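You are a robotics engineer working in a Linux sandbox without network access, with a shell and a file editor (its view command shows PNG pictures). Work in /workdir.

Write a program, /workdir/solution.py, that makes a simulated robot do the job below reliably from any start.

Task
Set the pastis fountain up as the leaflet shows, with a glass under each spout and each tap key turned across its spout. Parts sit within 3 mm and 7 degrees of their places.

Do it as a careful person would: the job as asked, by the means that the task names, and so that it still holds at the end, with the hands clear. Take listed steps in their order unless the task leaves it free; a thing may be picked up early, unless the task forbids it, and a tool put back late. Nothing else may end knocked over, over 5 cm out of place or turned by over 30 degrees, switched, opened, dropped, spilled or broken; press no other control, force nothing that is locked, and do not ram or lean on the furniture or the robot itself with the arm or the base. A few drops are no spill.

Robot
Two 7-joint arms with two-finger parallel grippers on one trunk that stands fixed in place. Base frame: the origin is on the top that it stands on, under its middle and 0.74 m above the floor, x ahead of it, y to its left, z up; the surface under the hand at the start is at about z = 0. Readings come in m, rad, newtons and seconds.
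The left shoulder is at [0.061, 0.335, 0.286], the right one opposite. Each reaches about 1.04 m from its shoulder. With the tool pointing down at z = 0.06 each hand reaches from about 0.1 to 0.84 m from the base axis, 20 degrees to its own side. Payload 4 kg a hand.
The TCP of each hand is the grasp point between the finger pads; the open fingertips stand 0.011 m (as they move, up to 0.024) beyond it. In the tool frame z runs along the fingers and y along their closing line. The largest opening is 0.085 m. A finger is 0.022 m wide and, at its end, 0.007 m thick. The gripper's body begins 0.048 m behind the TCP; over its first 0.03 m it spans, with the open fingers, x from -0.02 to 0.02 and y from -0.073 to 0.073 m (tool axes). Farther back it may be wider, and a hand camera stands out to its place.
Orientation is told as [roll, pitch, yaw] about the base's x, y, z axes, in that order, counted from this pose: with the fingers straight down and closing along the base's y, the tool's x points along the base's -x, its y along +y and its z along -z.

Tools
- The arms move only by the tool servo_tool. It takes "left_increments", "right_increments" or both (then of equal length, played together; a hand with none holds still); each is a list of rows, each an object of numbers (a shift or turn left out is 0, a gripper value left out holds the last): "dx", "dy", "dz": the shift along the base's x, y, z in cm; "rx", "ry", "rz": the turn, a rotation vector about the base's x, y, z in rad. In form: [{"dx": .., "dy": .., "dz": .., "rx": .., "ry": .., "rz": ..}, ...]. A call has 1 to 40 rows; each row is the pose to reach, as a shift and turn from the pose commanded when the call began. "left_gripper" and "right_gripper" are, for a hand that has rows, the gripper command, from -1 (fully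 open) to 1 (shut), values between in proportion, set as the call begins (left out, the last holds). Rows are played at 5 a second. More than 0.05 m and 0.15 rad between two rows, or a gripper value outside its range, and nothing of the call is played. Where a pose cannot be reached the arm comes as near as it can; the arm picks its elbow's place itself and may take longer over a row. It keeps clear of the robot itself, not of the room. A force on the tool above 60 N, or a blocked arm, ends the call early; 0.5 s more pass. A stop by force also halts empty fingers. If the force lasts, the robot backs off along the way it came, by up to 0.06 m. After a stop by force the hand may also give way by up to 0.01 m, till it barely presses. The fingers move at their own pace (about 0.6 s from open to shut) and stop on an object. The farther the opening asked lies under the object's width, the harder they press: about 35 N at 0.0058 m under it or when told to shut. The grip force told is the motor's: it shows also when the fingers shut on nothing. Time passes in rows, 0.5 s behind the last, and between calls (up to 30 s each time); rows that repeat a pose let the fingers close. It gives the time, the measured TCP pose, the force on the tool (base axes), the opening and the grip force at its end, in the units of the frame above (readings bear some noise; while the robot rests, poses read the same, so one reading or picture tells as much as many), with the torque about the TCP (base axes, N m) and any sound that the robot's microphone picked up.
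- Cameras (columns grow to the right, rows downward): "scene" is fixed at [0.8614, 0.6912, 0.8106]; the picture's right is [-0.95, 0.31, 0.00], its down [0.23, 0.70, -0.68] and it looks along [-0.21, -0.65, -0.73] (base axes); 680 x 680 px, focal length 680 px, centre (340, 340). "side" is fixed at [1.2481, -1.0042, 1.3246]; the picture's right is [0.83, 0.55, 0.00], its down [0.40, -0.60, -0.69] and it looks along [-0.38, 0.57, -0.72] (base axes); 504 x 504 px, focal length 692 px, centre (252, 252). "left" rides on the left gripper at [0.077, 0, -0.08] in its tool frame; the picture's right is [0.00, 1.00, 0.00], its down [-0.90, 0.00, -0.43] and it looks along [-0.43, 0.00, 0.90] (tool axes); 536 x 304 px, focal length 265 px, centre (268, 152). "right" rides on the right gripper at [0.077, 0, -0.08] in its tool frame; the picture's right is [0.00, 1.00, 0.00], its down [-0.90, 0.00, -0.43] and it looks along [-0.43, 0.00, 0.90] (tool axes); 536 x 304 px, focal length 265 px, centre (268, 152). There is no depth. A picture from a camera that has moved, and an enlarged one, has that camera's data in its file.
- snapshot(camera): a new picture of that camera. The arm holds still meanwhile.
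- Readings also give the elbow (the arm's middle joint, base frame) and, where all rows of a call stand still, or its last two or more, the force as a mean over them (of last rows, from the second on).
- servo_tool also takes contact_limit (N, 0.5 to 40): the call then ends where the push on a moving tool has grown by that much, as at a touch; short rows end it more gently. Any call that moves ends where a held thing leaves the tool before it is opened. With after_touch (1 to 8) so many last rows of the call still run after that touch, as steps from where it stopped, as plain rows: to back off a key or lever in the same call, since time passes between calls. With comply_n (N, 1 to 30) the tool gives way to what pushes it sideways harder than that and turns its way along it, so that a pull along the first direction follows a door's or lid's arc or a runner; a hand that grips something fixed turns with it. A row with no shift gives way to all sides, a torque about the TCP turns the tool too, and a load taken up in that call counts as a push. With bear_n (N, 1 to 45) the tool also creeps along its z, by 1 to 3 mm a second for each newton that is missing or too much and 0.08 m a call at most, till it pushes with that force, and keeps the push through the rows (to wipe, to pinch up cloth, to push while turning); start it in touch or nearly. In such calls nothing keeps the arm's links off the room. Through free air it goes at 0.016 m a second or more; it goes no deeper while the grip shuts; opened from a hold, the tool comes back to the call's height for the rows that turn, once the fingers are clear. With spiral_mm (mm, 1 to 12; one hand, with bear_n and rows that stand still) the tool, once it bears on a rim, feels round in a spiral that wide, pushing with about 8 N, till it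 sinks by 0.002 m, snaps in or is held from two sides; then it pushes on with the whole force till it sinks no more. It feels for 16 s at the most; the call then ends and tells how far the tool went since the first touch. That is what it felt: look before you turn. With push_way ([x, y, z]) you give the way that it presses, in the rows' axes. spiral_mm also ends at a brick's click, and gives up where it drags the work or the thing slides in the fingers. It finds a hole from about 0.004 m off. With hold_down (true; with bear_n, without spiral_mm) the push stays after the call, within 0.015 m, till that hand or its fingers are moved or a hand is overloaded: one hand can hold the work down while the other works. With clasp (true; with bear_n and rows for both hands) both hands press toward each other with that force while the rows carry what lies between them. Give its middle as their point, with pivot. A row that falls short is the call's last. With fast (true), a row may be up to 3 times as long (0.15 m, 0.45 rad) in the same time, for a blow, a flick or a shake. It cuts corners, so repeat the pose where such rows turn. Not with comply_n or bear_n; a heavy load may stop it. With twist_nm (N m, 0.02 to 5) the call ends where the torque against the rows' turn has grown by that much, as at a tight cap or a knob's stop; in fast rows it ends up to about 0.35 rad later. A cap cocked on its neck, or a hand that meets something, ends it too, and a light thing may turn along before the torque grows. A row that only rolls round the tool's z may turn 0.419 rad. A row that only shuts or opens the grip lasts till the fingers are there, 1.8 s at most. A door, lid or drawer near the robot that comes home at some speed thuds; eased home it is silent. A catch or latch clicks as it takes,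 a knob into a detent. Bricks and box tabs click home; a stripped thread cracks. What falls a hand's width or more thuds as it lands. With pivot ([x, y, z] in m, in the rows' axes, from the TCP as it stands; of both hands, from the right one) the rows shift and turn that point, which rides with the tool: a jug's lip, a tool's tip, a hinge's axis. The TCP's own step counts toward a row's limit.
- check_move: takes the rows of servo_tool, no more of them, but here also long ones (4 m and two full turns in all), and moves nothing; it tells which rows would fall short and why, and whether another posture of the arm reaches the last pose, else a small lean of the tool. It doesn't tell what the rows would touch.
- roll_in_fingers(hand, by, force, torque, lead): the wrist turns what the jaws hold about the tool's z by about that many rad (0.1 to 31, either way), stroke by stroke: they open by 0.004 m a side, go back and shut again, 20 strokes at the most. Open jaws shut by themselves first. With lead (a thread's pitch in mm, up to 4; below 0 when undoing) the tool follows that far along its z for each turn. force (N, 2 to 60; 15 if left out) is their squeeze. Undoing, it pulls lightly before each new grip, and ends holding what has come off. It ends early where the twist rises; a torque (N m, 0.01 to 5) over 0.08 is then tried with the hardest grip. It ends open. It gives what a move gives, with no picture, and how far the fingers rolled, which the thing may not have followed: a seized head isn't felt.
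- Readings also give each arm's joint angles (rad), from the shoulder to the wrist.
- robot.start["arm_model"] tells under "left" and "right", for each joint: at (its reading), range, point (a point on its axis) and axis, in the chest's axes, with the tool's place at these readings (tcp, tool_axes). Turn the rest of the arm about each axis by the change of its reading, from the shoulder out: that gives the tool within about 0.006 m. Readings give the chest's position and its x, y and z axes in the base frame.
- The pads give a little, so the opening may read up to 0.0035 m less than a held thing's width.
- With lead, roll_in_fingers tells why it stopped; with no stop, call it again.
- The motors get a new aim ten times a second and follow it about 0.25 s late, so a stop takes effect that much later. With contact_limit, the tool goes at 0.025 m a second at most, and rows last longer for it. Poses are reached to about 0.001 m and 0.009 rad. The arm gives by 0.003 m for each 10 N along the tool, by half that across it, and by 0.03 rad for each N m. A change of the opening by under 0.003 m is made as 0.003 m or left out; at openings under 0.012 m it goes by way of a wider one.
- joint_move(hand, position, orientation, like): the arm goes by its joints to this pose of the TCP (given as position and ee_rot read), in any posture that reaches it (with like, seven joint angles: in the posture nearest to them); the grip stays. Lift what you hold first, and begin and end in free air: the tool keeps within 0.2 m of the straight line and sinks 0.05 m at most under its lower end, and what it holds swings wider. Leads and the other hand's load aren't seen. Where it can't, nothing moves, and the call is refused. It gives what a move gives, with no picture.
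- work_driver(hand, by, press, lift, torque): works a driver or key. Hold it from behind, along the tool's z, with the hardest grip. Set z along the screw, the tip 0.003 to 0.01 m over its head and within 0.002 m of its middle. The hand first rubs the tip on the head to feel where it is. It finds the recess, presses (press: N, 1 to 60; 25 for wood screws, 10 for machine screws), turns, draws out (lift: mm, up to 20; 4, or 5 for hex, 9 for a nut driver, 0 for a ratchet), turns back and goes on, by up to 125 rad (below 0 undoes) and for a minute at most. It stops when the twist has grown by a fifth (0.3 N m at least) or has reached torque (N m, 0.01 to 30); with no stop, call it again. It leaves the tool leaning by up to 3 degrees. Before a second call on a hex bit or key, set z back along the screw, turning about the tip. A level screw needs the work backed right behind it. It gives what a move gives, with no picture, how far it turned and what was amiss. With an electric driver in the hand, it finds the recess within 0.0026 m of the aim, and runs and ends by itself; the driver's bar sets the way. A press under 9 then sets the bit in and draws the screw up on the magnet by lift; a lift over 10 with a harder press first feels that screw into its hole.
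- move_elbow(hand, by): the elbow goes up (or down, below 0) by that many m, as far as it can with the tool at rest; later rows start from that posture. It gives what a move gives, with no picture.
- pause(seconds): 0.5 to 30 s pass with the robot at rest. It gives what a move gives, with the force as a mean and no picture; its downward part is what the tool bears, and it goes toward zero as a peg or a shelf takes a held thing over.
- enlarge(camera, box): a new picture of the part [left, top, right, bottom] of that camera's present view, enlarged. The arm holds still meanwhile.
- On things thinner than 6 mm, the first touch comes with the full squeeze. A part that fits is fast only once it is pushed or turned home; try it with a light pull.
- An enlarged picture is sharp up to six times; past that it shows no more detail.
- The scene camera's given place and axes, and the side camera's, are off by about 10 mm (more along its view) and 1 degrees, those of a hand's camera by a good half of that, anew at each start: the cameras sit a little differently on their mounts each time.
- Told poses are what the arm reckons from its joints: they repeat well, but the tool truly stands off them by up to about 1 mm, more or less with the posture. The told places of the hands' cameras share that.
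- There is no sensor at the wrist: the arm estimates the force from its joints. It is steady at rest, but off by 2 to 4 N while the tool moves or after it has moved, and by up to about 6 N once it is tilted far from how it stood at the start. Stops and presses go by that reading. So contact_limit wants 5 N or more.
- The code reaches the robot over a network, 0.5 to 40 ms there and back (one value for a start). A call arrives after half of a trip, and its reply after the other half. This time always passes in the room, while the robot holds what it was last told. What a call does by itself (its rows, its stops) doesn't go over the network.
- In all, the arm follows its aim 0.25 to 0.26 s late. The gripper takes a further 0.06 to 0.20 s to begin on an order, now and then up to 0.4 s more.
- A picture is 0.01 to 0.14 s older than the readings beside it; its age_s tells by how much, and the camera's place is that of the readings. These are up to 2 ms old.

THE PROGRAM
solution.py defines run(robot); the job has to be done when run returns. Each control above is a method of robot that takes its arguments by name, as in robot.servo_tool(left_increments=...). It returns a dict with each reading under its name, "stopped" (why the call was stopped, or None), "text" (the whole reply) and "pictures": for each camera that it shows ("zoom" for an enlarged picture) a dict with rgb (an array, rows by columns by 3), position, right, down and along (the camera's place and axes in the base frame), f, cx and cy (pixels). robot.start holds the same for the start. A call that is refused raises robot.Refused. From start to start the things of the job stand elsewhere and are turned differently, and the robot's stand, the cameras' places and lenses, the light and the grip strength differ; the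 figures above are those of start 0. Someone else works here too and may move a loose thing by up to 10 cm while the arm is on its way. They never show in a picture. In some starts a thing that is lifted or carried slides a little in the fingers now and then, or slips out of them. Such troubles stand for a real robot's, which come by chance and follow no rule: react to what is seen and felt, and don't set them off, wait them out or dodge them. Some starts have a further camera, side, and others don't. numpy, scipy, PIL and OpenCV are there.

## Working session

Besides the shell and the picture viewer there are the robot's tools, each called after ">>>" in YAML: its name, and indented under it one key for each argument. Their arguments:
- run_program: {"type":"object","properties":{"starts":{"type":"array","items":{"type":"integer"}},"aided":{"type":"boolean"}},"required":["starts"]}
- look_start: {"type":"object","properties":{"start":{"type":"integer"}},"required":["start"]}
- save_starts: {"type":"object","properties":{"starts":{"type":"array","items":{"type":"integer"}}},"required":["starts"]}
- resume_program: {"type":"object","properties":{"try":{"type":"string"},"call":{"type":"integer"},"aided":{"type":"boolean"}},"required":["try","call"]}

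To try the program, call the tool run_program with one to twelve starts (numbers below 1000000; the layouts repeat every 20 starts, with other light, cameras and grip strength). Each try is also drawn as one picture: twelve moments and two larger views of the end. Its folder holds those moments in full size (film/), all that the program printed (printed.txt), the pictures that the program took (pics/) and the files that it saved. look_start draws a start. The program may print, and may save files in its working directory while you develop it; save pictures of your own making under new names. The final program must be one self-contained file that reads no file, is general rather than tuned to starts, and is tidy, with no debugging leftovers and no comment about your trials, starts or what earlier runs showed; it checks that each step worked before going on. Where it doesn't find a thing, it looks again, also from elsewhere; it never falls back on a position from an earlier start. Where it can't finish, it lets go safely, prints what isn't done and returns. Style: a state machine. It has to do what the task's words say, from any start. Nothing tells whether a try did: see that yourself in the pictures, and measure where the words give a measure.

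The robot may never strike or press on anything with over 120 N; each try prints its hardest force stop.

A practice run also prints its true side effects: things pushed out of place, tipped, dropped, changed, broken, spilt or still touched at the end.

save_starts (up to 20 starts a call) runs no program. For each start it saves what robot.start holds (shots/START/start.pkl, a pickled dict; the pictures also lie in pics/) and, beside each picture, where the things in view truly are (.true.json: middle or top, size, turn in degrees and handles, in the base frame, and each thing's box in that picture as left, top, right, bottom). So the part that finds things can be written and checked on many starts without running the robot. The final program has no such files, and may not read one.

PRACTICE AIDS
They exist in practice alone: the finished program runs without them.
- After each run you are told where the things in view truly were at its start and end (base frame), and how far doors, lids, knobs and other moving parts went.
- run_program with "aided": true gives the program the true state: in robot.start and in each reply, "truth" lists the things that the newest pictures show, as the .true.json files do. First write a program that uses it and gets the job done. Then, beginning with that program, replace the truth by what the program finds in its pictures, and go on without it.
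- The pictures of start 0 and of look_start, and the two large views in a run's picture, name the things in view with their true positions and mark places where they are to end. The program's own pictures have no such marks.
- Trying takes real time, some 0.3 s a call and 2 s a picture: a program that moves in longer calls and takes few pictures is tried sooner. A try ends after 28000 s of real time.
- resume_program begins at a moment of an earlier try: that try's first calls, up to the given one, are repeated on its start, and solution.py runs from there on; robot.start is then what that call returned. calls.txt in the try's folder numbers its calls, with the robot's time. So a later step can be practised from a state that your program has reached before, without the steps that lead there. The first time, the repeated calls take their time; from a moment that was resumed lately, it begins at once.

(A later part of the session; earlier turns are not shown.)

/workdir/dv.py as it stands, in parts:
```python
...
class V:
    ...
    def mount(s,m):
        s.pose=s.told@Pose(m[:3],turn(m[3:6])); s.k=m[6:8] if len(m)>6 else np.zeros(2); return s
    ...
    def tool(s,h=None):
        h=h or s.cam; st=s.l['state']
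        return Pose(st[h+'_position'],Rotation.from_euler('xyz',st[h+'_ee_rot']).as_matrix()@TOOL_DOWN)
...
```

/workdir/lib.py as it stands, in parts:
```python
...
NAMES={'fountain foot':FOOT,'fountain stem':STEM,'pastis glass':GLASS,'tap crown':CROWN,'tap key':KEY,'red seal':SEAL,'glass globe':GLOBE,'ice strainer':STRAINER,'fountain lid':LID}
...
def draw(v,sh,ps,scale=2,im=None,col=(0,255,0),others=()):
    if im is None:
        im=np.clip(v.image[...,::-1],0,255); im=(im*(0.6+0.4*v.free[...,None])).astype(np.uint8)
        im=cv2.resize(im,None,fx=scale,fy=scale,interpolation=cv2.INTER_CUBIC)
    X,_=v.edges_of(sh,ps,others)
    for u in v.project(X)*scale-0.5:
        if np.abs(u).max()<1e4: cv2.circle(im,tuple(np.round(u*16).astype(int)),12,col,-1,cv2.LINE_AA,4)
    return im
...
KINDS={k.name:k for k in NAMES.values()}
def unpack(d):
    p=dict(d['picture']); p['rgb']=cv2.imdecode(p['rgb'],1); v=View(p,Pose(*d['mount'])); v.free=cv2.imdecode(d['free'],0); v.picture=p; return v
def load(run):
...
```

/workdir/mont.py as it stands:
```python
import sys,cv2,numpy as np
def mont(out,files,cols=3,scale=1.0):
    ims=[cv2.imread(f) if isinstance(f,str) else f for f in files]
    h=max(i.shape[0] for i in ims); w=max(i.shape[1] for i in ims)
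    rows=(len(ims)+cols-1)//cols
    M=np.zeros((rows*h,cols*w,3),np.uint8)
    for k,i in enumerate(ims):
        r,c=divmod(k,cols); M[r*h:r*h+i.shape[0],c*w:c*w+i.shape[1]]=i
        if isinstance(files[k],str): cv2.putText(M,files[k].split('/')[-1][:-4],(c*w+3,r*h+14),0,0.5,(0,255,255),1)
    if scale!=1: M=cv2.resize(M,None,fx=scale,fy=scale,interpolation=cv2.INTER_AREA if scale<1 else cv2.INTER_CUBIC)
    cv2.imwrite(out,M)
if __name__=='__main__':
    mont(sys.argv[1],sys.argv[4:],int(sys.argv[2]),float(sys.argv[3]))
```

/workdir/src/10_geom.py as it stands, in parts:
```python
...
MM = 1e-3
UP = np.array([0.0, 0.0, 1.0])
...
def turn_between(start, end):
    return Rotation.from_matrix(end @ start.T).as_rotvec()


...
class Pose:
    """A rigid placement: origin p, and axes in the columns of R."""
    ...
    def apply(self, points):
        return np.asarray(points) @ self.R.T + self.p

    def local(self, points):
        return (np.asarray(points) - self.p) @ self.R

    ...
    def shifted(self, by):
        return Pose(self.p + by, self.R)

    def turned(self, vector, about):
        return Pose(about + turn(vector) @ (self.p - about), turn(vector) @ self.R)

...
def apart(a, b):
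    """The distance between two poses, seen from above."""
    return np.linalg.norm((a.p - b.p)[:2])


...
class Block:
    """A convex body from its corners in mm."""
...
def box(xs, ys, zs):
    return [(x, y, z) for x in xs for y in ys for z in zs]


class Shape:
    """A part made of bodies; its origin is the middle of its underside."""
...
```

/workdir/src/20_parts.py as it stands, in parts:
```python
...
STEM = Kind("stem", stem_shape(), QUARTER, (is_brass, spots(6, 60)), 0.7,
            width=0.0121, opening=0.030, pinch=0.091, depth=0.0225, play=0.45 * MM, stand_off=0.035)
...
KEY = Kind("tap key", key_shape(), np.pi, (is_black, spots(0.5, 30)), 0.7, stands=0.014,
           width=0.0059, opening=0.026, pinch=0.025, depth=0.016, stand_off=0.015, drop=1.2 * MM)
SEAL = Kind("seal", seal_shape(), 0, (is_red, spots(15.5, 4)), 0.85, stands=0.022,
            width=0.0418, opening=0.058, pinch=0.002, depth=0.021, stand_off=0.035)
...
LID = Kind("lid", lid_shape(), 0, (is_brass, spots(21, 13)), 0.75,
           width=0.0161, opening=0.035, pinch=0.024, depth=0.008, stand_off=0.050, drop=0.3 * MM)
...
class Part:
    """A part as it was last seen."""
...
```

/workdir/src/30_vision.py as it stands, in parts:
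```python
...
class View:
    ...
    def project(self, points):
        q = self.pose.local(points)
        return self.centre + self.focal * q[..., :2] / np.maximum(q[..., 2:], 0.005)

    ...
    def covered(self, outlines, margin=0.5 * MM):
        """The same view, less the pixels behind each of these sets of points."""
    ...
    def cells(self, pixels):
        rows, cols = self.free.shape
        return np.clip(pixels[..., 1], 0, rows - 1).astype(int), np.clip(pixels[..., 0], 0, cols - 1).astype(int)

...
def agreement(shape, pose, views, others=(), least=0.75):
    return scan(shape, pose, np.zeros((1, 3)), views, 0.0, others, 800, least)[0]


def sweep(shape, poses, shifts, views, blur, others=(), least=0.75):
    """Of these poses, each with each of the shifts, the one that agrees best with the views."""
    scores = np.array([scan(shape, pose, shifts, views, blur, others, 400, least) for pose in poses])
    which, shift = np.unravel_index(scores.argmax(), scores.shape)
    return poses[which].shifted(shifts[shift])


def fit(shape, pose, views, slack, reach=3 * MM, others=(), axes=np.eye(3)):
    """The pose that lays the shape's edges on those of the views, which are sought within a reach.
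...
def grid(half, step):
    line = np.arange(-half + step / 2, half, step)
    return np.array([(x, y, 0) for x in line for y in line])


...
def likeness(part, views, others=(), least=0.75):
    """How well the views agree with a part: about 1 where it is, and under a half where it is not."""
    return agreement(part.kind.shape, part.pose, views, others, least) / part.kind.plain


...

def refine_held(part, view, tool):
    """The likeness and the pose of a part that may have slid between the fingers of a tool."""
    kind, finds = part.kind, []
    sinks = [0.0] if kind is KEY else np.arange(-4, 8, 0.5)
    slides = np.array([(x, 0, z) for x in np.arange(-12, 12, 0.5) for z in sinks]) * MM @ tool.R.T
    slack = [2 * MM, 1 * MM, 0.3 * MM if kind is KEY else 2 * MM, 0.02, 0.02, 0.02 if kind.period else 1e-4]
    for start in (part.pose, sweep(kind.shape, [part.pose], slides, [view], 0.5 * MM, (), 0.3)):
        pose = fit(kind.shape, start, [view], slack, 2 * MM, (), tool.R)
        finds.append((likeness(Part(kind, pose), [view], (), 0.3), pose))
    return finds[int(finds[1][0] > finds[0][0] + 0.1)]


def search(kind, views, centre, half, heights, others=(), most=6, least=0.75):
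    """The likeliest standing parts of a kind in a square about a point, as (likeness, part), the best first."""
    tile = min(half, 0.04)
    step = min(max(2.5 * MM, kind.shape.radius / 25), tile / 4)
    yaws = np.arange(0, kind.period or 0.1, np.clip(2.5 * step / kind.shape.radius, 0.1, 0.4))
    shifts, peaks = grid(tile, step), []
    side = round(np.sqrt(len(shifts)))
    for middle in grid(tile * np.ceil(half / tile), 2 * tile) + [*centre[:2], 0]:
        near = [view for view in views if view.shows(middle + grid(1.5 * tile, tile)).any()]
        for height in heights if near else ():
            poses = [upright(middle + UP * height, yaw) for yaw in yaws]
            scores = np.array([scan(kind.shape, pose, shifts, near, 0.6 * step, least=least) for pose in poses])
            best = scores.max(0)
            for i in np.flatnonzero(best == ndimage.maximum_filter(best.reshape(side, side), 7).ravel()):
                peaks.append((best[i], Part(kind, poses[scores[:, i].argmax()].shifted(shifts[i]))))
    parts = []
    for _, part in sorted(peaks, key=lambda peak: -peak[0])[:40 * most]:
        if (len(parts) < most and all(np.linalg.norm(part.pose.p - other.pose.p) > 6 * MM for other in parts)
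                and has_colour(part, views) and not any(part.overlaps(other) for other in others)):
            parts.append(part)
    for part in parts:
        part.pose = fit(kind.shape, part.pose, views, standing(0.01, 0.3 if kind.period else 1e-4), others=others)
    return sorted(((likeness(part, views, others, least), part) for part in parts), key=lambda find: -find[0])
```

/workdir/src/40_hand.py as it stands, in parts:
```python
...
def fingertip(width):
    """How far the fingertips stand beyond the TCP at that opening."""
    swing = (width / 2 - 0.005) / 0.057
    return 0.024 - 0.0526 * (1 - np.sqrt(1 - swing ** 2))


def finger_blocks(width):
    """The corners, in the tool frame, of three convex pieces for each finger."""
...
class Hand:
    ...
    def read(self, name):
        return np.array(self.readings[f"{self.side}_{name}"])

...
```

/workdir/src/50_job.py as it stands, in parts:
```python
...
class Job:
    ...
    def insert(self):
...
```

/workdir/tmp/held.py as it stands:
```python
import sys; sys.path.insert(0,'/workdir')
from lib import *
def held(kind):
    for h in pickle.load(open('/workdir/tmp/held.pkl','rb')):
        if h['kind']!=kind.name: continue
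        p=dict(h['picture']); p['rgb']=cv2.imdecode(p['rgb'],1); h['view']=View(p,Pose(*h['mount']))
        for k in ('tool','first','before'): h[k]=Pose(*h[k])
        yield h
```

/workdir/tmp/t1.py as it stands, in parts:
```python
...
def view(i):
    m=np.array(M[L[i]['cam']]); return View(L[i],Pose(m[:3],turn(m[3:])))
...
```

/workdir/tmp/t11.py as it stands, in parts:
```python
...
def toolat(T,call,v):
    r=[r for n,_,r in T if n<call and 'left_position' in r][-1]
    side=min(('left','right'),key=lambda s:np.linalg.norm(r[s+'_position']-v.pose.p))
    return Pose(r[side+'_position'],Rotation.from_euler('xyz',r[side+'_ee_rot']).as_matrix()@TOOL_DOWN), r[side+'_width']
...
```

View /workdir/tmp/a.png

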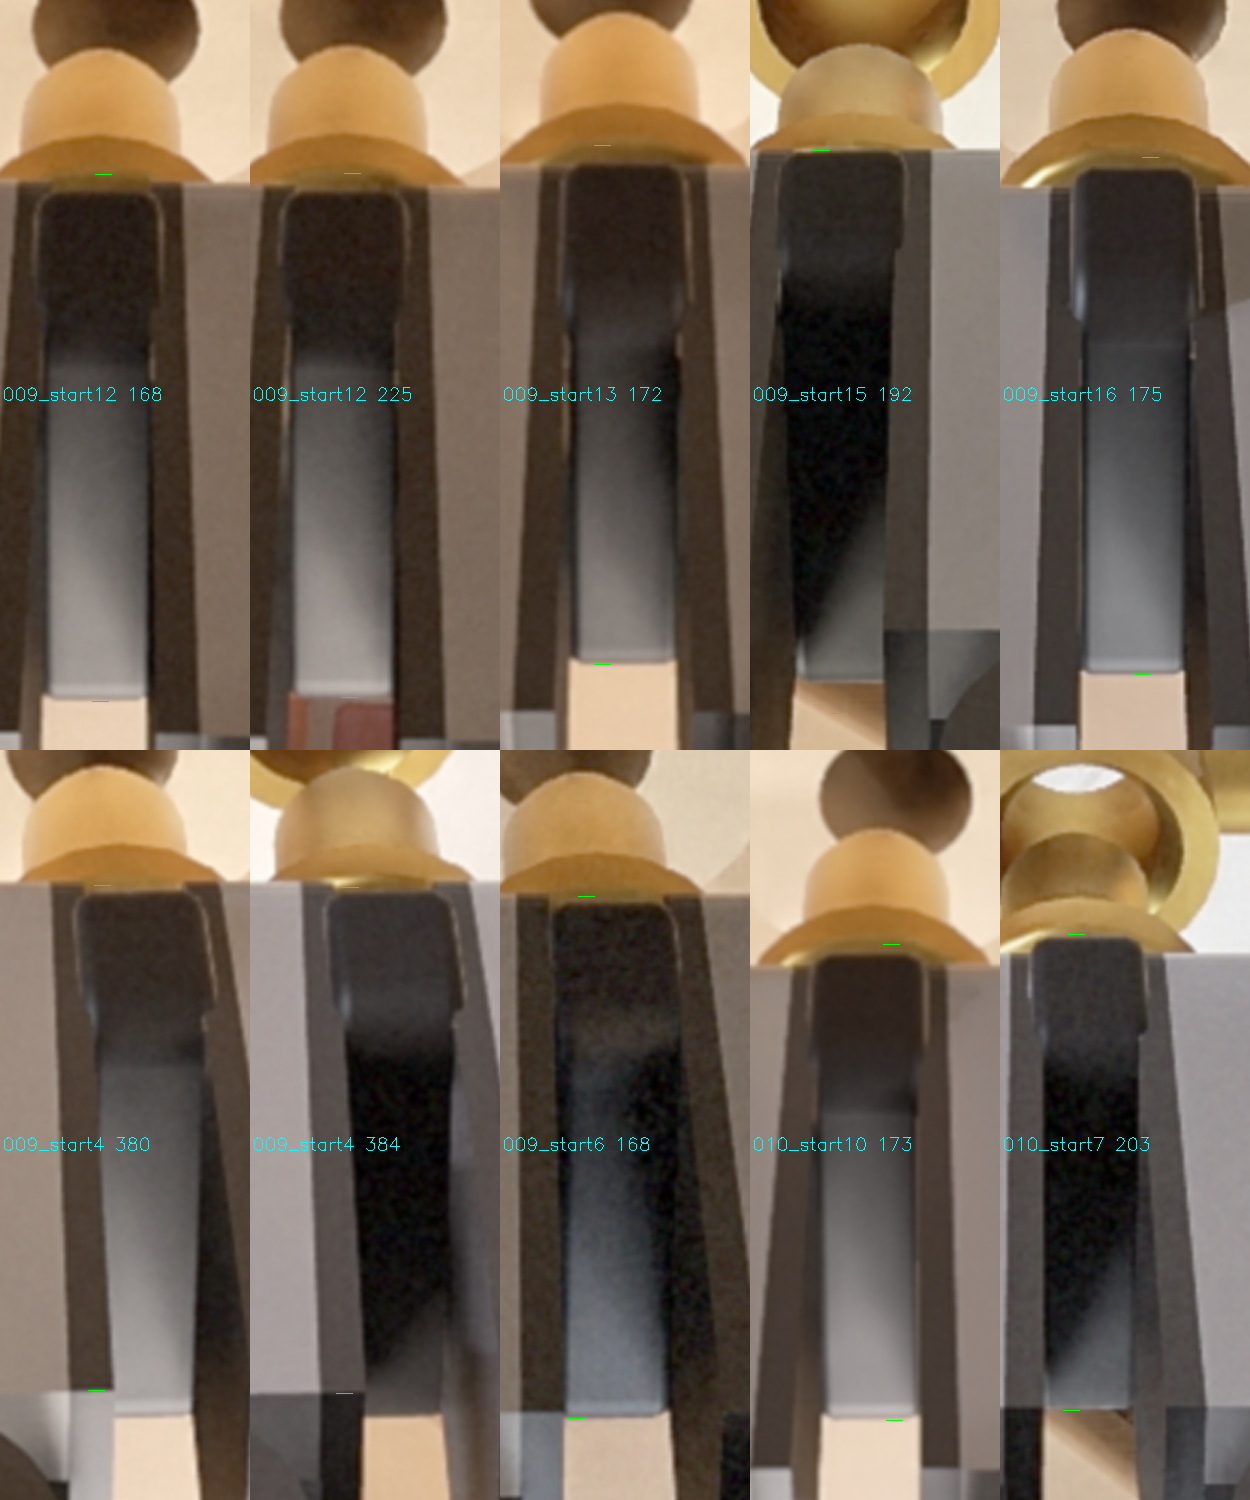

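```bash
cd /workdir/tmp && cat > k8.py <<'E'
import sys; sys.path.insert(0,'/workdir')
from lib import *
from t11 import toolat
for d in sorted(glob.glob('../runs/009_*')+glob.glob('../runs/01*')):
    run=d.split('/')[-1]
    T=pickle.load(open(d+'/trace.pkl','rb')); R=pickle.load(open(d+'/log.pkl','rb'))
    out={'left':[], 'right':[]}
    for l in R:
        if l['tag']!='load' or l['kind'] not in ('tap key','lid','stem'): continue
        v=unpack(l['views'][0]); tool,w=toolat(T,l['call'],v); k=KINDS[l['kind']]
        r=[r for n,_,r in T if n<l['call'] and 'left_position' in r][-1]
        side='left' if np.allclose(r['left_position'],tool.p) else 'right'
        p=Pose(*l['pose']); ts=[t for t in v.picture['truth'] or [] if NAMES.get(t['name']) is k]
        t=min(ts,key=lambda t:np.linalg.norm(t['centre']-p.apply(k.shape.middle)))
        out[side].append(np.r_[tool.local(p.apply(k.shape.middle))[:2],tool.local(t['centre'])[:2],v.mount.p,Rotation.from_matrix(v.mount.R).as_rotvec()]/MM)
    for s,o in out.items():
        if o: m=np.median(o,0).round(1); print(run,s,len(o),'seen',m[:2],'true',m[2:4],'mount',m[4:7],m[7:])
E
python3 k8.py
```

```text
009_start12 left 6 seen [ 0.9 -0.5] true [ 0.5 -0.2] mount [ 1.  -2.7  3.9] [  1.2   4.6 -10. ]
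009_start12 right 6 seen [ 0.8 -0.3] true [-0.1 -0.1] mount [-2.   3.6  8.5] [ 3.7 -1.3  1.1]
009_start13 left 6 seen [0.7 0.8] true [0.8 0.1] mount [-0.1 -5.6 -0.8] [-1.2  1.3 -4.8]
009_start13 right 6 seen [1.4 0.4] true [ 0.7 -0.2] mount [ 0.8  0.  -9.2] [-1.   5.  -0.5]
009_start14 left 6 seen [0.5 0.9] true [0.8 0.3] mount [5.2 0.5 6. ] [2.1 1.9 3.7]
009_start14 right 6 seen [1.  0.1] true [ 1.2 -0.6] mount [  2.9   0.4 -10.9] [ 2.4 -1.5 -0.8]
009_start15 left 6 seen [ 0.5 -0.3] true [-0.8 -0.2] mount [ 5.1  7.6 -3.9] [ 3.2 -4.4  8.1]
009_start15 right 6 seen [ 0.9 -0.1] true [0.9 0. ] mount [ 0.3  0.6 -9.6] [-1.1 -0.4  0.8]
009_start16 left 6 seen [ 0.7 -0.7] true [0.6 0.1] mount [-1.5 -3.8 -2. ] [13.5  3.5 -5.5]
009_start16 right 6 seen [ 0.6 -0.2] true [-0.4  0.2] mount [-3.5 -0.8 -4.4] [-2.2  3.3  2.5]
009_start4 left 6 seen [0.7 1. ] true [-0.2 -0.2] mount [-5.4  5.   5. ] [-6.1  7.1  6.4]
009_start4 right 6 seen [ 0.9 -0.1] true [0.4 0.1] mount [-4.6  0.5 -5.9] [ 3.4  6.  -4.8]Traceback (most recent call last):
  File "/workdir/tmp/k8.py", line 6, in <module>
    T=pickle.load(open(d+'/trace.pkl','rb')); R=pickle.load(open(d+'/log.pkl','rb'))
                  ~~~~^^^^^^^^^^^^^^^^^^^^^
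FileNotFoundError: [Errno 2] No such file or directory: '../runs/009_start5/trace.pkl'
```

```bash
cd /workdir/tmp && cat > k9.py <<'E'
from held import *
import collections
def pads(w):
    tip,half=fingertip(w)/MM,w/2/MM
    return Shape(*(Block(np.array(box((-11,11),(half,half+7),(tip-37,tip)))*[1,s,1]) for s in (-1,1)))
D=collections.defaultdict(list); ims=[]
for K in (KEY,LID,STEM,SEAL):
  for i,h in enumerate(held(K)):
    if h['idx']>1: continue
    tool=h['tool']; v=h['view']; S=pads(h['w']+0.0003)
    sh=np.array([(x,y,0) for x in np.arange(-3,3.1,0.5) for y in np.arange(-4,4.1,0.25)])*MM@tool.R.T
    p=sweep(S,[tool],sh,[v],0.3*MM)
    p=fit(S,p,[v],[3*MM,3*MM,0.1*MM,1e-4,1e-4,0.02],1*MM,(),tool.R)
    D[(h['run'],tuple(np.round(v.mount.p/MM,1)))].append(np.r_[tool.local(p.p)[:2]/MM,turn_between(tool.R,p.R)[2]*1000,agreement(S,p,[v])])
    if i%40==0: v.image=255*(v.image/255)**0.6; ims.append(draw(v,S,p,2)[:,250:820])
for k,L in D.items(): print(k[0],len(L),np.median(L,0).round(2),np.std(L,0).round(2))
mont('a.png',ims[:9],3,0.8)
E
python3 k9.py
```

```text
009_start12 6 [-0.92 -0.98 12.3   0.5 ] [1.07 0.59 6.42 0.05]
009_start12 8 [-1.64  0.2  -2.75  0.55] [1.04 0.38 3.36 0.07]
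009_start13 6 [ -1.53   1.64 -11.04   0.46] [ 2.4   0.42 10.51  0.03]
009_start13 8 [-2.34  0.26  1.94  0.51] [2.01 0.23 7.69 0.08]
009_start14 6 [-2.49  0.3   2.03  0.48] [1.44 0.39 4.09 0.08]
009_start14 8 [-2.08 -0.45 -1.38  0.52] [1.25 0.44 2.6  0.08]
009_start15 6 [-0.22 -1.22 -2.4   0.37] [1.84 0.44 2.6  0.11]
009_start15 8 [-2.06 -0.86  5.    0.51] [0.99 0.39 5.64 0.07]
009_start16 6 [ -0.6    0.12 -10.42   0.52] [2.23 0.36 4.3  0.03]
009_start16 8 [-1.19  0.1   2.64  0.48] [1.06 0.54 6.65 0.04]
009_start4 6 [ -1.48  -1.68 -11.95   0.48] [ 0.72  3.11 11.14  0.04]
009_start4 8 [-1.67  0.37  1.08  0.55] [1.15 0.42 3.37 0.04]
009_start6 6 [-2.51  0.83 -6.06  0.46] [1.3  1.72 9.76 0.06]
009_start6 8 [-3.47 -0.25 -2.34  0.51] [1.58 0.24 5.56 0.04]
009_start8 6 [-1.12  0.86 -4.33  0.5 ] [1.62 0.58 6.33 0.05]
009_start8 8 [-1.59  0.62  1.28  0.54] [1.35 0.53 4.74 0.07]
009_start9 6 [-1.56 -0.18 15.71  0.49] [ 1.93  0.64 11.3   0.04]
009_start9 8 [-1.61  0.04 -1.42  0.53] [1.17 0.41 2.66 0.06]
010_start10 6 [-1.83 -1.59  2.09  0.52] [1.66 0.57 8.22 0.07]
010_start10 10 [-2.52 -0.64  7.69  0.59] [1.41 0.35 4.84 0.04]
010_start17 6 [-1.44 -0.24 -2.93  0.44] [1.08 0.93 7.61 0.04]
010_start17 8 [-1.27  0.64  2.45  0.55] [1.28 0.54 4.15 0.06]
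010_start18 8 [-0.49  0.12  5.1   0.55] [2.11 0.48 6.37 0.02]
010_start18 8 [-1.98 -0.73  0.34  0.55] [1.35 0.45 4.92 0.07]
010_start19 6 [-1.25  0.91 -2.24  0.51] [1.41 0.85 7.75 0.09]
010_start19 8 [-1.07  1.07 -9.43  0.54] [1.29 0.41 7.1  0.08]
010_start28 6 [-4.29  1.33 -7.45  0.5 ] [1.71 0.64 3.65 0.03]
010_start28 8 [-4.25 -0.24 11.13  0.53] [1.51 0.23 4.52 0.06]
010_start5 6 [-1.03 -1.87  0.59  0.51] [2.23 0.46 4.99 0.03]
010_start5 8 [-1.85 -0.18  1.33  0.51] [1.56 0.37 3.69 0.05]
010_start7 2 [0.69 1.49 1.48 0.46] [0.86 0.51 2.66 0.05]
010_start8 2 [-1.2   0.97 -3.11  0.47] [0.31 0.31 1.79 0.01]
010_start8 4 [-1.51  1.15 -0.22  0.53] [1.25 0.35 7.48 0.02]
010_start7 2 [-2.87 -0.59  6.77  0.56] [0.35 0.09 0.21 0.02]
```

View /workdir/tmp/a.png

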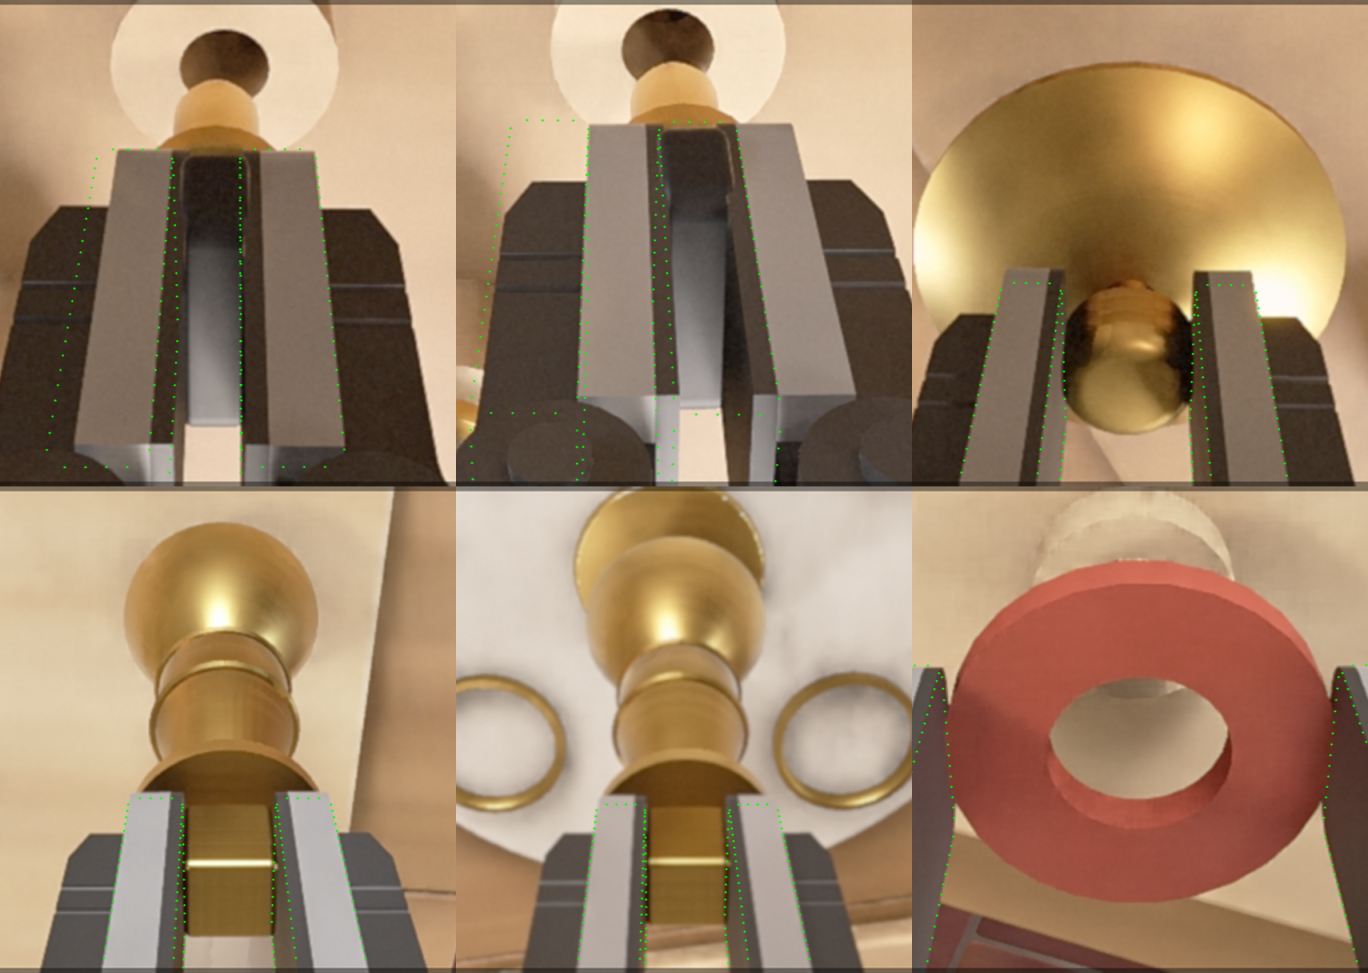

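```bash
cd /workdir/tmp && python3 - <<'E'
from held import *
import collections
C=collections.defaultdict(list)
for h in pickle.load(open('held.pkl','rb')):
    t=h['truth']
    if t: 
        C[h['kind']].append(t.get('tilt') or 0)
        if (t.get('tilt') or 0)>1 and h['kind']!='tap key': print(h['run'],h['call'],h['kind'],h['idx'],t.get('tilt'),h['w'],((Pose(*h['tool']).local(t['centre'])-Pose(*h['first']).apply(KINDS[h['kind']].shape.middle))/MM).round(1), t.get('up') )
for k,v in C.items(): print(k,collections.Counter(v))
print(t)
E
```

```text
009_start15 270 seal 0 2 0.0421 [ 0.4 -0.4 -0.5] None
009_start15 503 lid 1 2 0.0156 [-0.8  0.5 -0.6] None
009_start8 341 lid 0 2 0.0161 [-0.   0.5 -0.3] None
009_start8 346 lid 1 3 0.0156 [-5.5  0.  -0.7] None
009_start9 246 seal 0 3 0.0422 [ 0.9 -0.1 -1.5] None
010_start19 98 glass 1 2 0.0499 [-0.6 -1.9 -0.9] None
010_start28 104 glass 1 3 0.0499 [ 0.3 -2.7  1. ] None
010_start28 106 glass 2 2 0.0499 [-0.  -2.4  1.3] None
010_start28 111 glass 3 2 0.0499 [ 0.8 -2.3  1.7] None
010_start7 153 glass 1 4 0.0499 [-1.8  2.8  1.4] None
010_start7 155 glass 2 4 0.0499 [-1.9  3.   2. ] None
010_start7 161 glass 3 4 0.0499 [-2.1  2.5  1.2] None
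010_start7 163 glass 4 4 0.0499 [-1.7  2.7  1.8] None
010_start8 100 glass 1 4 0.0499 [ 0.8 -2.9 -0.7] None
010_start8 102 glass 2 3 0.0499 [ 0.4 -2.4 -0.3] None
010_start8 108 glass 3 3 0.0499 [ 0.4 -2.3 -0.3] None
010_start8 110 glass 4 3 0.0499 [ 0.7 -2.9  0.4] None
010_start8 116 glass 5 3 0.0499 [ 0.6 -2.7 -0.6] None
010_start8 119 glass 6 2 0.0499 [ 0.7 -3.3 -0.5] None
stem Counter({0: 37, 1: 5})
glass Counter({0: 145, 1: 17, 3: 5, 4: 5, 2: 4})
crown Counter({0: 43})
tap key Counter({0: 100, 1: 92, 2: 7})
seal Counter({0: 21, 1: 13, 2: 1, 3: 1})
globe Counter({0: 33, 1: 3})
strainer Counter({0: 38})
lid Counter({0: 17, 1: 16, 2: 2, 3: 1})
{'name': 'tap key', 'centre': [0.646, 0.004, 0.152], 'size': [0.026, 0.016, 0.037], 'yaw': 36.0, 'tilt': 1, 'foot_top_z': [0.133, 0.171]}
```

```bash
cd /workdir/tmp && python3 - <<'E'
from held import *
import collections
C=collections.defaultdict(list)
for h in pickle.load(open('held.pkl','rb')):
    if h['kind']=='glass':
        T=C.setdefault('T'+h['run'],None) or pickle.load(open(f"../runs/{h['run']}/trace.pkl",'rb')); C['T'+h['run']]=T
        r=[r for n,_,r in T if n<h['call'] and 'left_position' in r][-1]
        s='left' if np.allclose(r['left_position'],h['tool'][0]) else 'right'
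        if h['idx']<2: C[h['run']].append(f"{s[0]}{h['w']*1000:.1f}/{r[s+'_grasp_force']:.0f}/{h['truth'].get('tilt')}")
for k,v in C.items():
    if k[0]!='T': print(k,*v)
E
cd ..; grep -n "GLASS = " -A1 runs/009_start4/solution.py; grep -n "set_fingers" runs/009_start4/solution.py; grep -n "0.025 if\|stride" runs/009_start4/solution.py | head; sed -n 92,104p runs/010_start8/calls.txt | cut -c1-200
```

```text
009_start12 r50.9/21/0 r50.9/21/0 l50.4/21/0 l50.4/20/0 r51.1/21/0 r51.1/21/0 l51.6/20/1 l51.6/21/0
009_start13 r51.6/18/0 r51.6/18/0 l50.0/18/0 l50.0/18/0 l51.3/18/0 l51.3/18/0 r51.6/18/0 r51.6/18/0
009_start14 r51.1/18/0 r51.1/18/0 l50.4/18/1 l50.4/18/0 r51.1/17/0 r51.1/17/0 l51.7/18/1 l51.7/18/0
009_start15 r51.3/18/0 r51.3/18/0 l51.5/18/0 l51.5/18/0 r51.3/17/0 r51.3/18/0 l51.5/17/0 l51.5/17/0
009_start16 r50.8/18/0 r50.4/19/0 l50.8/19/0 l50.8/18/0 l51.6/19/0 l51.6/18/0 r51.2/18/0 r51.2/18/0
009_start4 r50.7/19/0 r50.7/18/0 l51.7/20/1 l51.7/20/0 r50.7/19/0 r50.7/19/0 l51.7/20/0 l51.7/19/0
009_start6 r51.1/6/0 r51.1/6/0 l50.7/6/0 l50.7/6/0 l50.7/4/0 l50.7/4/0 r51.1/20/0 r51.1/20/0
009_start8 r51.2/19/0 r51.2/19/0 l49.9/19/1 l49.9/20/0 r51.2/18/0 r51.2/18/0 l51.2/19/1 l51.2/20/0
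009_start9 r50.3/18/0 r50.3/18/0 l50.3/19/1 l50.3/19/0 l50.7/18/1 l50.7/18/0 r50.3/18/0 r50.3/18/0
010_start10 r51.3/18/0 r51.3/18/0 l50.8/17/1 l49.9/17/0 l51.5/18/0 l51.3/16/1 r51.3/18/0 r51.3/18/0
010_start17 r51.3/17/0 r51.3/17/0 l49.9/18/0 l49.9/18/0 r51.3/17/0 r51.3/17/0 l51.3/17/1 l51.3/18/0
010_start18 r51.1/19/0 r51.1/19/0 l50.4/19/0 l50.4/19/0 l50.8/19/1 l50.8/19/0 r51.1/19/0 r51.1/19/0
010_start19 r51.3/18/0 r51.3/17/0 l49.9/18/0 l49.9/17/2 r51.3/18/0 r50.8/17/0 l51.3/17/1 l51.3/18/0
010_start28 r51.2/20/0 r51.2/20/0 l49.9/5/0 l49.9/5/3 r51.2/20/0 r51.2/20/0 l51.5/20/1 l51.2/19/0
010_start5 r51.1/16/0 r51.1/16/0 l50.0/17/0 l50.0/18/0 l51.1/17/0 l51.1/17/0 r51.1/17/0 r51.1/16/0
010_start7 r50.4/20/0 r50.4/20/0 l51.2/20/0 l51.2/21/0 r51.2/20/0 r51.2/20/0 l49.9/20/0 l49.9/19/4
010_start8 r51.2/19/0 r51.2/19/0 l49.9/19/0 l49.9/19/4 r51.2/19/0 r51.2/19/0 l51.2/19/0 l51.2/19/0
332:GLASS = Kind("glass", glass_shape(), 0, (), 0.6,
333-             width=0.0515, opening=0.070, pinch=0.062, depth=0.005, play=0.8 * MM, stand_off=0.045)
734:    def set_fingers(self, opening):
994:        hand.set_fingers(kind.width - 4 * MM)
1084:        hand.set_fingers(kind.opening)
1103:            hand.set_fingers(self.place.kind.opening)
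705:    def line(self, start, goal, stride):
709:        rows = max(np.linalg.norm(goal.p - start.p) / stride,
722:            poses += self.line(poses[-1], goal, 0.025 if self.load else 0.04)
729:    def feel(self, goal, stride=4 * MM):
731:        poses = self.line(self.aim, goal, max(stride, np.linalg.norm(goal.p - self.aim.p) / 28))
92 160.0 s servo_tool
93 161.3 s servo_tool
94 162.2 s servo_tool
95 163.4 s servo_tool
96 163.4 s enlarge
97 168.6 s servo_tool
98 168.6 s enlarge
99 171.1 s servo_tool
100 171.1 s enlarge
101 173.1 s servo_tool
102 173.1 s enlarge
103 175.1 s servo_tool
104 176.4 s servo_tool
```

```bash
cd /workdir && python3 - <<'E'
s=open('src/30_vision.py').read()
a=s.index('def refine_held'); b=s.index('def search(')
new='''def wing_slide(pose, view, tool):
    """How far a held key has slid along and down the pads. Little of it shows but its dark wing, in the slit
    between the fingers. The wing's two ends are seen at different slants, which tells the two ways apart."""
    eye = tool.local(view.pose.p)
    wing = tool.local(pose.apply(KEY.shape.bodies[1].corners)) - eye
    slants = wing[:, 0] / wing[:, 2]
    ends = wing[[slants.argmax(), slants.argmin()]]
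    rays, found = np.arange(slants.max() + 0.12, slants.min() - 0.16, -0.0008), []
    for aside in wing[:, 1].mean() + np.linspace(-1.5, 1.5, 7) * MM:
        line = eye + np.outer(rays, [ends[0, 2], 0, 0]) + [0, aside, ends[0, 2]]
        colours = ndimage.gaussian_filter1d(view.image[view.cells(view.project(tool.apply(line)))], 2, axis=0)
        change = np.linalg.norm(np.gradient(np.sqrt(colours), axis=0), axis=1)
        brass = np.flatnonzero((0.8 * colours[:, 0] - colours[:, 2])[:len(rays) // 2] > 18).max(initial=0)
        near = rays[np.argmax(change * (np.abs(rays - rays[brass]) < 0.005))]
        found.append((near, rays[np.argmax(change * (np.abs(rays - near + np.ptp(slants)) < 0.03))]))
    seen = np.median(found, axis=0)
    gaps = seen * ends[:, 2] - ends[:, 0]
    along, down = np.linalg.solve(np.c_[[1, 1], -seen], gaps)
    if abs(down) < 2 * MM or abs(along) > abs(gaps[0]):
        along, down = gaps[0], 0.0
    return tool.R @ [along, 0, down]


def refine_held(part, view, tool):
    """The likeness and the pose of a part that may have slid or tilted between the fingers of a tool."""
    kind, finds = part.kind, []
    slack = [2 * MM, 1 * MM, 2 * MM, 0.02, 0.02, 0.02 if kind.period else 1e-4]
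    if kind is KEY:
        starts, slack[:3] = [part.pose.shifted(wing_slide(part.pose, view, tool))], [0.2 * MM, 2 * MM, 0.1 * MM]
    else:
        slides = np.array([(x, 0, z) for x in np.arange(-12, 12, 0.5) for z in np.arange(-4, 8, 0.5)]) * MM @ tool.R.T
        pinch = part.pose.apply(UP * kind.pinch)
        tilts = [part.pose.turned(tool.R[:, 0] * tilt, pinch) for tilt in np.linspace(-0.1, 0.1, 21)]
        starts = [sweep(kind.shape, poses, shifts, [view], 0.5 * MM, (), 0.3)
                  for poses, shifts in ((tilts, grid(1.5 * MM, 0.5 * MM)), ([part.pose], slides))]
    for start in starts:
        pose = fit(kind.shape, start, [view], slack, 2 * MM, (), tool.R)
        finds.append((likeness(Part(kind, pose), [view], (), 0.3), pose))
    return finds[-1] if finds[-1][0] > finds[0][0] + 0.1 else finds[0]


'''
open('src/30_vision.py','w').write(s[:a]+new+s[b:])
E
cd tmp && cat > k10.py <<'E'
from held import *
rng=np.random.default_rng(0)
for K in [KINDS[a] for a in sys.argv[1:]]:
  E=[]; t0=time.time()
  for h in held(K):
    tool=h['tool']; v=h['view'].covered((tool.apply(b) for b in finger_blocks(h['w']))); pose=tool@h['first']; t=h['truth']
    if not t or h['idx']>2: continue
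    mid=K.shape.middle
    tr=(tool.local(t['centre'])-tool.local(pose.apply(mid)))/MM
    sc,p=refine_held(Part(K,pose),v,tool); d=(p.apply(mid)-pose.apply(mid))@tool.R/MM
    off=np.array([[rng.choice([-5.5,5.5]),0,0],[0,0,-5.3]][rng.integers(2)])
    sc2,p2=refine_held(Part(K,pose.shifted(tool.R@off*MM)),v,tool); d2=(p2.apply(mid)-pose.apply(mid))@tool.R/MM
    E.append(np.r_[d-tr,d2-d,sc,sc2])
    if np.abs(d-tr).max()>2.3 or np.abs(tr).max()>2.6 or np.abs(d2-d).max()>1.5 or min(sc,sc2)<0.55 or abs(np.degrees(p.tilt)-t.get('tilt',0))>1.6: print(h['run'],h['call'],h['idx'],'fit',d.round(1),round(sc,2),'tilt',round(np.degrees(p.tilt),1),'| off',off,d2.round(1),round(sc2,2),'| truth',tr.round(1),t.get('tilt'))
  E=np.array(E); print('==',K.name,len(E),np.median(E,0).round(2),(1.48*np.median(np.abs(E-np.median(E,0)),0)).round(2),round(time.time()-t0))
E
python3 k10.py "tap key" > k10a.txt & python3 k10.py glass > k10b.txt; wait; cat k10a.txt k10b.txt
```

```text
009_start4 380 0 fit [-0.4  0.6  0. ] 0.65 tilt 0.2 | off [ 0.   0.  -5.3] [ 2.9  0.7 -5.3] 0.85 | truth [-1.  -0.9  0.1] 1
009_start4 384 1 fit [-0.7  0.6  0. ] 0.56 tilt 0.2 | off [-5.5  0.   0. ] [-2.9  0.9  3.7] 0.94 | truth [-0.8 -0.7 -0.6] 1
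009_start4 445 1 fit [ 0.8 -0.6  0. ] 0.9 tilt 0.1 | off [ 0.   0.  -5.3] [ 1.8 -0.7 -1.6] 0.91 | truth [ 1.3 -0.6 -1.9] 0
010_start10 232 0 fit [-0.2 -0.4 -0. ] 0.92 tilt 0.2 | off [-5.5  0.   0. ] [-2.1 -0.5  2.8] 1.03 | truth [-1.5 -0.6  2.5] 2
010_start10 236 1 fit [-0.2 -0.5 -0. ] 0.87 tilt 0.2 | off [ 0.   0.  -5.3] [-1.3 -0.5  1.7] 1.04 | truth [-1.8 -0.9  1.8] 2
010_start17 201 0 fit [ 1.3 -0.1  0. ] 0.9 tilt 0.4 | off [ 0.   0.  -5.3] [ 0.1 -0.3  1.7] 0.84 | truth [ 0.4  0.5 -0.4] 0
010_start17 220 0 fit [1.2 0.  0. ] 0.93 tilt 0.6 | off [ 0.   0.  -5.3] [0.1 0.3 1.6] 0.82 | truth [0.4 0.3 0.5] 0
010_start17 224 1 fit [ 0.9 -0.1  0. ] 0.76 tilt 1.1 | off [ 0.   0.  -5.3] [-0.4 -0.1  1.8] 0.76 | truth [ 0.6  0.3 -0.4] 1
010_start18 239 1 fit [1.6 0.7 5. ] 0.88 tilt 0.1 | off [ 0.   0.  -5.3] [ 7.4  0.9 -5.3] 0.56 | truth [ 0.9 -0.3  5.3] 2
010_start18 241 2 fit [1.6 0.8 5.1] 0.8 tilt 0.1 | off [ 0.   0.  -5.3] [ 7.6  0.7 -5.3] 0.48 | truth [0.4 0.1 5.1] 2
010_start18 255 0 fit [0.7 0.  0. ] 0.97 tilt 0.3 | off [5.5 0.  0. ] [ 0.7 -0.   0. ] 0.96 | truth [-0.2 -0.1 -0.8] 2
010_start19 234 0 fit [1.1 1.2 0. ] 1.16 tilt 0.7 | off [ 0.   0.  -5.3] [0.2 1.1 1.6] 1.11 | truth [ 1.2 -0.1  0.6] 0
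010_start28 194 2 fit [0.4 1.5 2.2] 1.01 tilt 0.3 | off [-5.5  0.   0. ] [ 1.9  1.5 -0. ] 0.93 | truth [1.4 0.2 1. ] 1
010_start28 252 1 fit [ 0.5 -0.2  0. ] 1.01 tilt 0.6 | off [ 0.   0.  -5.3] [ 0.3 -0.2  0.2] 1.04 | truth [ 2.7 -0.1 -0.8] 0
010_start8 218 1 fit [0.2 0.7 2.6] 0.78 tilt 0.5 | off [5.5 0.  0. ] [1.8 0.6 0. ] 0.74 | truth [1.  0.7 1.1] 1
== tap key 159 [ 0.15  0.21  0.26 -0.01 -0.    0.    0.97  0.98] [0.83 0.76 0.46 0.11 0.01 0.21 0.15 0.15] 11
009_start12 72 0 fit [-0.2  0.2 -0.2] 1.1 tilt 0.2 | off [ 0.   0.  -5.3] [ 0.9  0.2 -2.8] 1.02 | truth [-0.5 -0.  -0.6] 0
009_start12 114 1 fit [-0.  -0.5 -0.2] 1.14 tilt 0.3 | off [ 0.   0.  -5.3] [ 0.8 -0.6 -2.6] 1.04 | truth [-0.9 -0.3 -0.3] 0
009_start13 93 0 fit [-0.3  0.6 -0.1] 0.98 tilt 0.3 | off [ 0.   0.  -5.3] [ 1.   0.5 -2.6] 0.92 | truth [-0.6 -0.2 -0.2] 0
009_start13 111 0 fit [-0.   0.7 -0.2] 1.05 tilt 0.6 | off [ 0.   0.  -5.3] [ 0.5  0.7 -2.2] 0.97 | truth [ 0.5 -0.7 -0.3] 0
009_start14 142 1 fit [ 0.4  0.5 -0.6] 1.07 tilt 0.2 | off [ 0.   0.  -5.3] [ 1.2  0.6 -2.6] 1.0 | truth [ 0.5 -0.2 -0.6] 0
009_start15 110 0 fit [ 0.1 -0.1  0.1] 1.22 tilt 0.2 | off [ 0.   0.  -5.3] [ 1.1 -0.  -2.6] 1.14 | truth [-0.5  0.4  0.2] 0
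009_start16 138 0 fit [-0.5 -0.7  0.2] 0.95 tilt 0.1 | off [ 0.   0.  -5.3] [ 1.  -0.8 -3.1] 0.88 | truth [-1.4 -0.3  0.2] 0
009_start4 72 0 fit [-0.   0.2  0.1] 1.02 tilt 0.0 | off [ 0.   0.  -5.3] [ 0.5  0.2 -1.7] 0.93 | truth [-0.3 -0.   0. ] 0
009_start4 91 0 fit [ 0.2  0.4 -0.7] 1.07 tilt 1.2 | off [ 0.   0.  -5.3] [ 1.2  0.3 -3.5] 1.02 | truth [-1.4 -0.5 -0.8] 1
009_start4 114 1 fit [-0.1  0.  -0.3] 1.1 tilt 0.4 | off [ 0.   0.  -5.3] [ 1.1 -0.1 -3. ] 1.02 | truth [ 0.2 -0.2 -0.2] 0
009_start6 79 1 fit [-0.  -0.1 -0.3] 1.0 tilt 0.2 | off [ 0.   0.  -5.3] [ 0.4 -0.  -2.4] 0.9 | truth [-0.6 -0.1 -0.5] 0
009_start6 112 0 fit [0.4 0.9 0.1] 0.99 tilt 0.5 | off [ 0.   0.  -5.3] [ 0.7  0.9 -1.7] 0.94 | truth [-1.9 -0.8  0.2] 0
009_start8 79 1 fit [-0.1  0.1  0. ] 1.1 tilt 0.2 | off [ 0.   0.  -5.3] [ 1.   0.  -2.9] 1.02 | truth [-0.5  0.5 -0.8] 0
009_start9 81 1 fit [-0.   0.  -0.1] 1.07 tilt 0.3 | off [ 0.   0.  -5.3] [ 1.   0.2 -2.9] 0.98 | truth [ 0.3 -0.2  0.1] 0
009_start9 100 1 fit [-0.4  0.2 -0.3] 1.09 tilt 0.2 | off [ 0.   0.  -5.3] [ 0.5  0.2 -2.4] 1.0 | truth [ 0.2 -0.6 -0.6] 0
010_start10 78 1 fit [-0.7 -0.1 -0.3] 0.99 tilt 0.4 | off [ 0.   0.  -5.3] [ 0.5 -0.1 -3. ] 0.93 | truth [-0.3  0.1 -0.2] 0
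010_start10 140 2 fit [-1.1 -0.6  0.2] 1.1 tilt 0.2 | off [ 0.   0.  -5.3] [-0.  -0.6 -2.4] 1.05 | truth [-0.6 -0.3 -0.1] 0
010_start17 124 1 fit [-0.4  0.1  0.4] 1.05 tilt 0.1 | off [ 0.   0.  -5.3] [ 0.7 -0.  -2.6] 0.96 | truth [-0.4  0.9 -0.3] 0
010_start18 120 1 fit [-0.1  0.3 -0.6] 1.09 tilt 0.3 | off [ 0.   0.  -5.3] [ 0.9  0.3 -3.1] 1.01 | truth [-0.4 -0.6 -0.6] 0
010_start19 100 2 fit [-0.3 -0.9 -0.4] 1.1 tilt 0.7 | off [-5.5  0.   0. ] [-0.2 -0.8 -0.4] 1.09 | truth [-0.8 -2.6 -0.7] 1
010_start19 114 0 fit [ 0.4  0.5 -0.1] 1.07 tilt 0.2 | off [ 0.   0.  -5.3] [ 1.1  0.6 -2.2] 1.0 | truth [ 0.9 -0.7 -0. ] 0
010_start28 104 1 fit [-0.6 -1.3  1.2] 1.0 tilt 2.5 | off [5.5 0.  0. ] [-0.4 -0.4  1.1] 0.86 | truth [ 0.3 -2.7  1. ] 3
010_start5 118 2 fit [-0.3 -0.7 -0.2] 1.15 tilt 0.2 | off [ 0.   0.  -5.3] [ 0.9 -0.5 -3.3] 1.05 | truth [ 1.1  0.2 -0.5] 0
010_start7 153 1 fit [-0.6  2.4  2.1] 0.86 tilt 3.1 | off [5.5 0.  0. ] [-1.9  0.5  2.7] 0.66 | truth [-1.8  2.8  1.4] 4
010_start7 155 2 fit [0.2 2.8 1.4] 0.93 tilt 2.1 | off [ 0.   0.  -5.3] [ 0.4  2.  -3.1] 0.65 | truth [-1.9  3.   2. ] 4
010_start8 100 1 fit [ 0.3 -2.  -0.3] 1.05 tilt 3.8 | off [-5.5  0.   0. ] [ 0.3 -0.3 -0.4] 0.71 | truth [ 0.8 -2.9 -0.7] 4
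010_start8 102 2 fit [ 0.1 -2.   0.2] 1.14 tilt 3.5 | off [-5.5  0.   0. ] [-2.1 -1.2  0.9] 0.81 | truth [ 0.4 -2.4 -0.3] 3
== glass 168 [-0.1   0.22  0.2   0.03 -0.   -0.05  1.07  1.06] [0.8  0.83 0.32 0.05 0.02 0.08 0.06 0.07] 53
```

```bash
cd /workdir && python3 - <<'E'
s=open('src/30_vision.py').read()
s=s.replace("if abs(down) < 2 * MM or","if abs(down) < 2.8 * MM or")
s=s.replace("    return finds[-1] if finds[-1][0] > finds[0][0] + 0.1 else finds[0]\n","    return max(finds, key=lambda find: find[0])\n")
open('src/30_vision.py','w').write(s)
E
cd tmp && cat > k11.py <<'E'
from held import *
for sh in (0,2.5,5.5,8):
  S=[]
  for h in held(KEY):
    if h['idx']>2: continue
    tool=h['tool']; v=h['view'].covered((tool.apply(b+[sh*MM,0,0]) for b in finger_blocks(h['w']))); pose=tool@h['first']
    sc,p=refine_held(Part(KEY,pose),v,tool); S.append(sc)
  print(sh,np.percentile(S,[0,5,25,50]).round(2))
E
(python3 k11.py; python3 k10.py stem lid seal) > k10a.txt & python3 k10.py glass crown globe strainer > k10b.txt; wait; cat k10a.txt k10b.txt
```

```text
0 [0.56 0.71 0.86 0.97]
2.5 [0.32 0.63 0.79 0.9 ]
5.5 [0.33 0.46 0.64 0.75]
8 [0.15 0.43 0.6  0.7 ]
010_start7 57 1 fit [ 0.1 -0.5  5.5] 1.17 tilt 0.1 | off [ 0.   0.  -5.3] [ 0.6 -0.4  4.5] 1.15 | truth [-0.9  0.3  5.3] 0
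010_start7 60 2 fit [-0.3 -0.3  5.7] 1.21 tilt 0.1 | off [ 0.   0.  -5.3] [ 0.3 -0.3  4.6] 1.22 | truth [-0.4  0.4  5.2] 0
== stem 42 [ 0.11  0.02  0.3  -0.01 -0.    0.02  1.16  1.15] [0.51 0.64 0.42 0.12 0.   0.23 0.04 0.04] 19
009_start8 346 1 fit [-7.1  0.7  0.4] 0.85 tilt 0.6 | off [ 0.   0.  -5.3] [-7.   0.7  0.3] 0.85 | truth [-5.5  0.  -0.7] 3
== lid 36 [-0.26  0.66 -0.33  0.   -0.    0.    1.09  1.06] [0.9  0.95 0.43 0.04 0.03 0.06 0.06 0.07] 9
== seal 36 [-0.28  0.14  0.56 -0.   -0.    0.    0.96  0.96] [0.54 0.59 0.43 0.07 0.   0.1  0.05 0.05] 9
010_start19 100 2 fit [-0.3 -0.9 -0.4] 1.1 tilt 0.7 | off [-5.5  0.   0. ] [-0.2 -0.8 -0.4] 1.09 | truth [-0.8 -2.6 -0.7] 1
010_start28 104 1 fit [-0.6 -1.3  1.2] 1.0 tilt 2.5 | off [5.5 0.  0. ] [-0.4 -0.4  1.1] 0.86 | truth [ 0.3 -2.7  1. ] 3
010_start7 153 1 fit [-0.6  2.4  2.1] 0.86 tilt 3.1 | off [5.5 0.  0. ] [-1.9  0.5  2.7] 0.66 | truth [-1.8  2.8  1.4] 4
010_start7 155 2 fit [0.2 2.8 1.4] 0.93 tilt 2.1 | off [ 0.   0.  -5.3] [ 0.4  2.  -3.1] 0.65 | truth [-1.9  3.   2. ] 4
010_start8 100 1 fit [ 0.3 -2.  -0.3] 1.05 tilt 3.8 | off [-5.5  0.   0. ] [ 0.3 -0.3 -0.4] 0.71 | truth [ 0.8 -2.9 -0.7] 4
010_start8 102 2 fit [ 0.1 -2.   0.2] 1.14 tilt 3.5 | off [-5.5  0.   0. ] [-0.1 -0.   0.8] 0.81 | truth [ 0.4 -2.4 -0.3] 3
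== glass 168 [-0.1   0.22  0.17  0.   -0.   -0.01  1.07  1.07] [0.8  0.82 0.32 0.04 0.01 0.05 0.06 0.07] 55
== crown 43 [0.09 0.01 0.44 0.   0.   0.   1.09 1.09] [0.52 0.41 0.35 0.01 0.   0.01 0.03 0.03] 32
009_start4 479 0 fit [-0.1  1.4 -0.5] 1.0 tilt 0.4 | off [-5.5  0.   0. ] [-2.2  0.5  2.6] 0.81 | truth [-1.3  0.2 -0.2] 0
009_start4 483 1 fit [-0.5  1.3 -0.4] 0.95 tilt 0.2 | off [5.5 0.  0. ] [-1.8 -0.1  4.3] 0.81 | truth [-2.3  0.2  0.1] 0
== globe 36 [-0.06  0.52  0.15 -0.01  0.    0.01  0.92  0.91] [0.98 1.06 0.44 0.02 0.   0.03 0.06 0.07] 13
== strainer 38 [-0.29  0.35  0.53 -0.02 -0.    0.02  1.08  1.08] [0.8  1.03 0.36 0.03 0.03 0.03 0.02 0.02] 8
```

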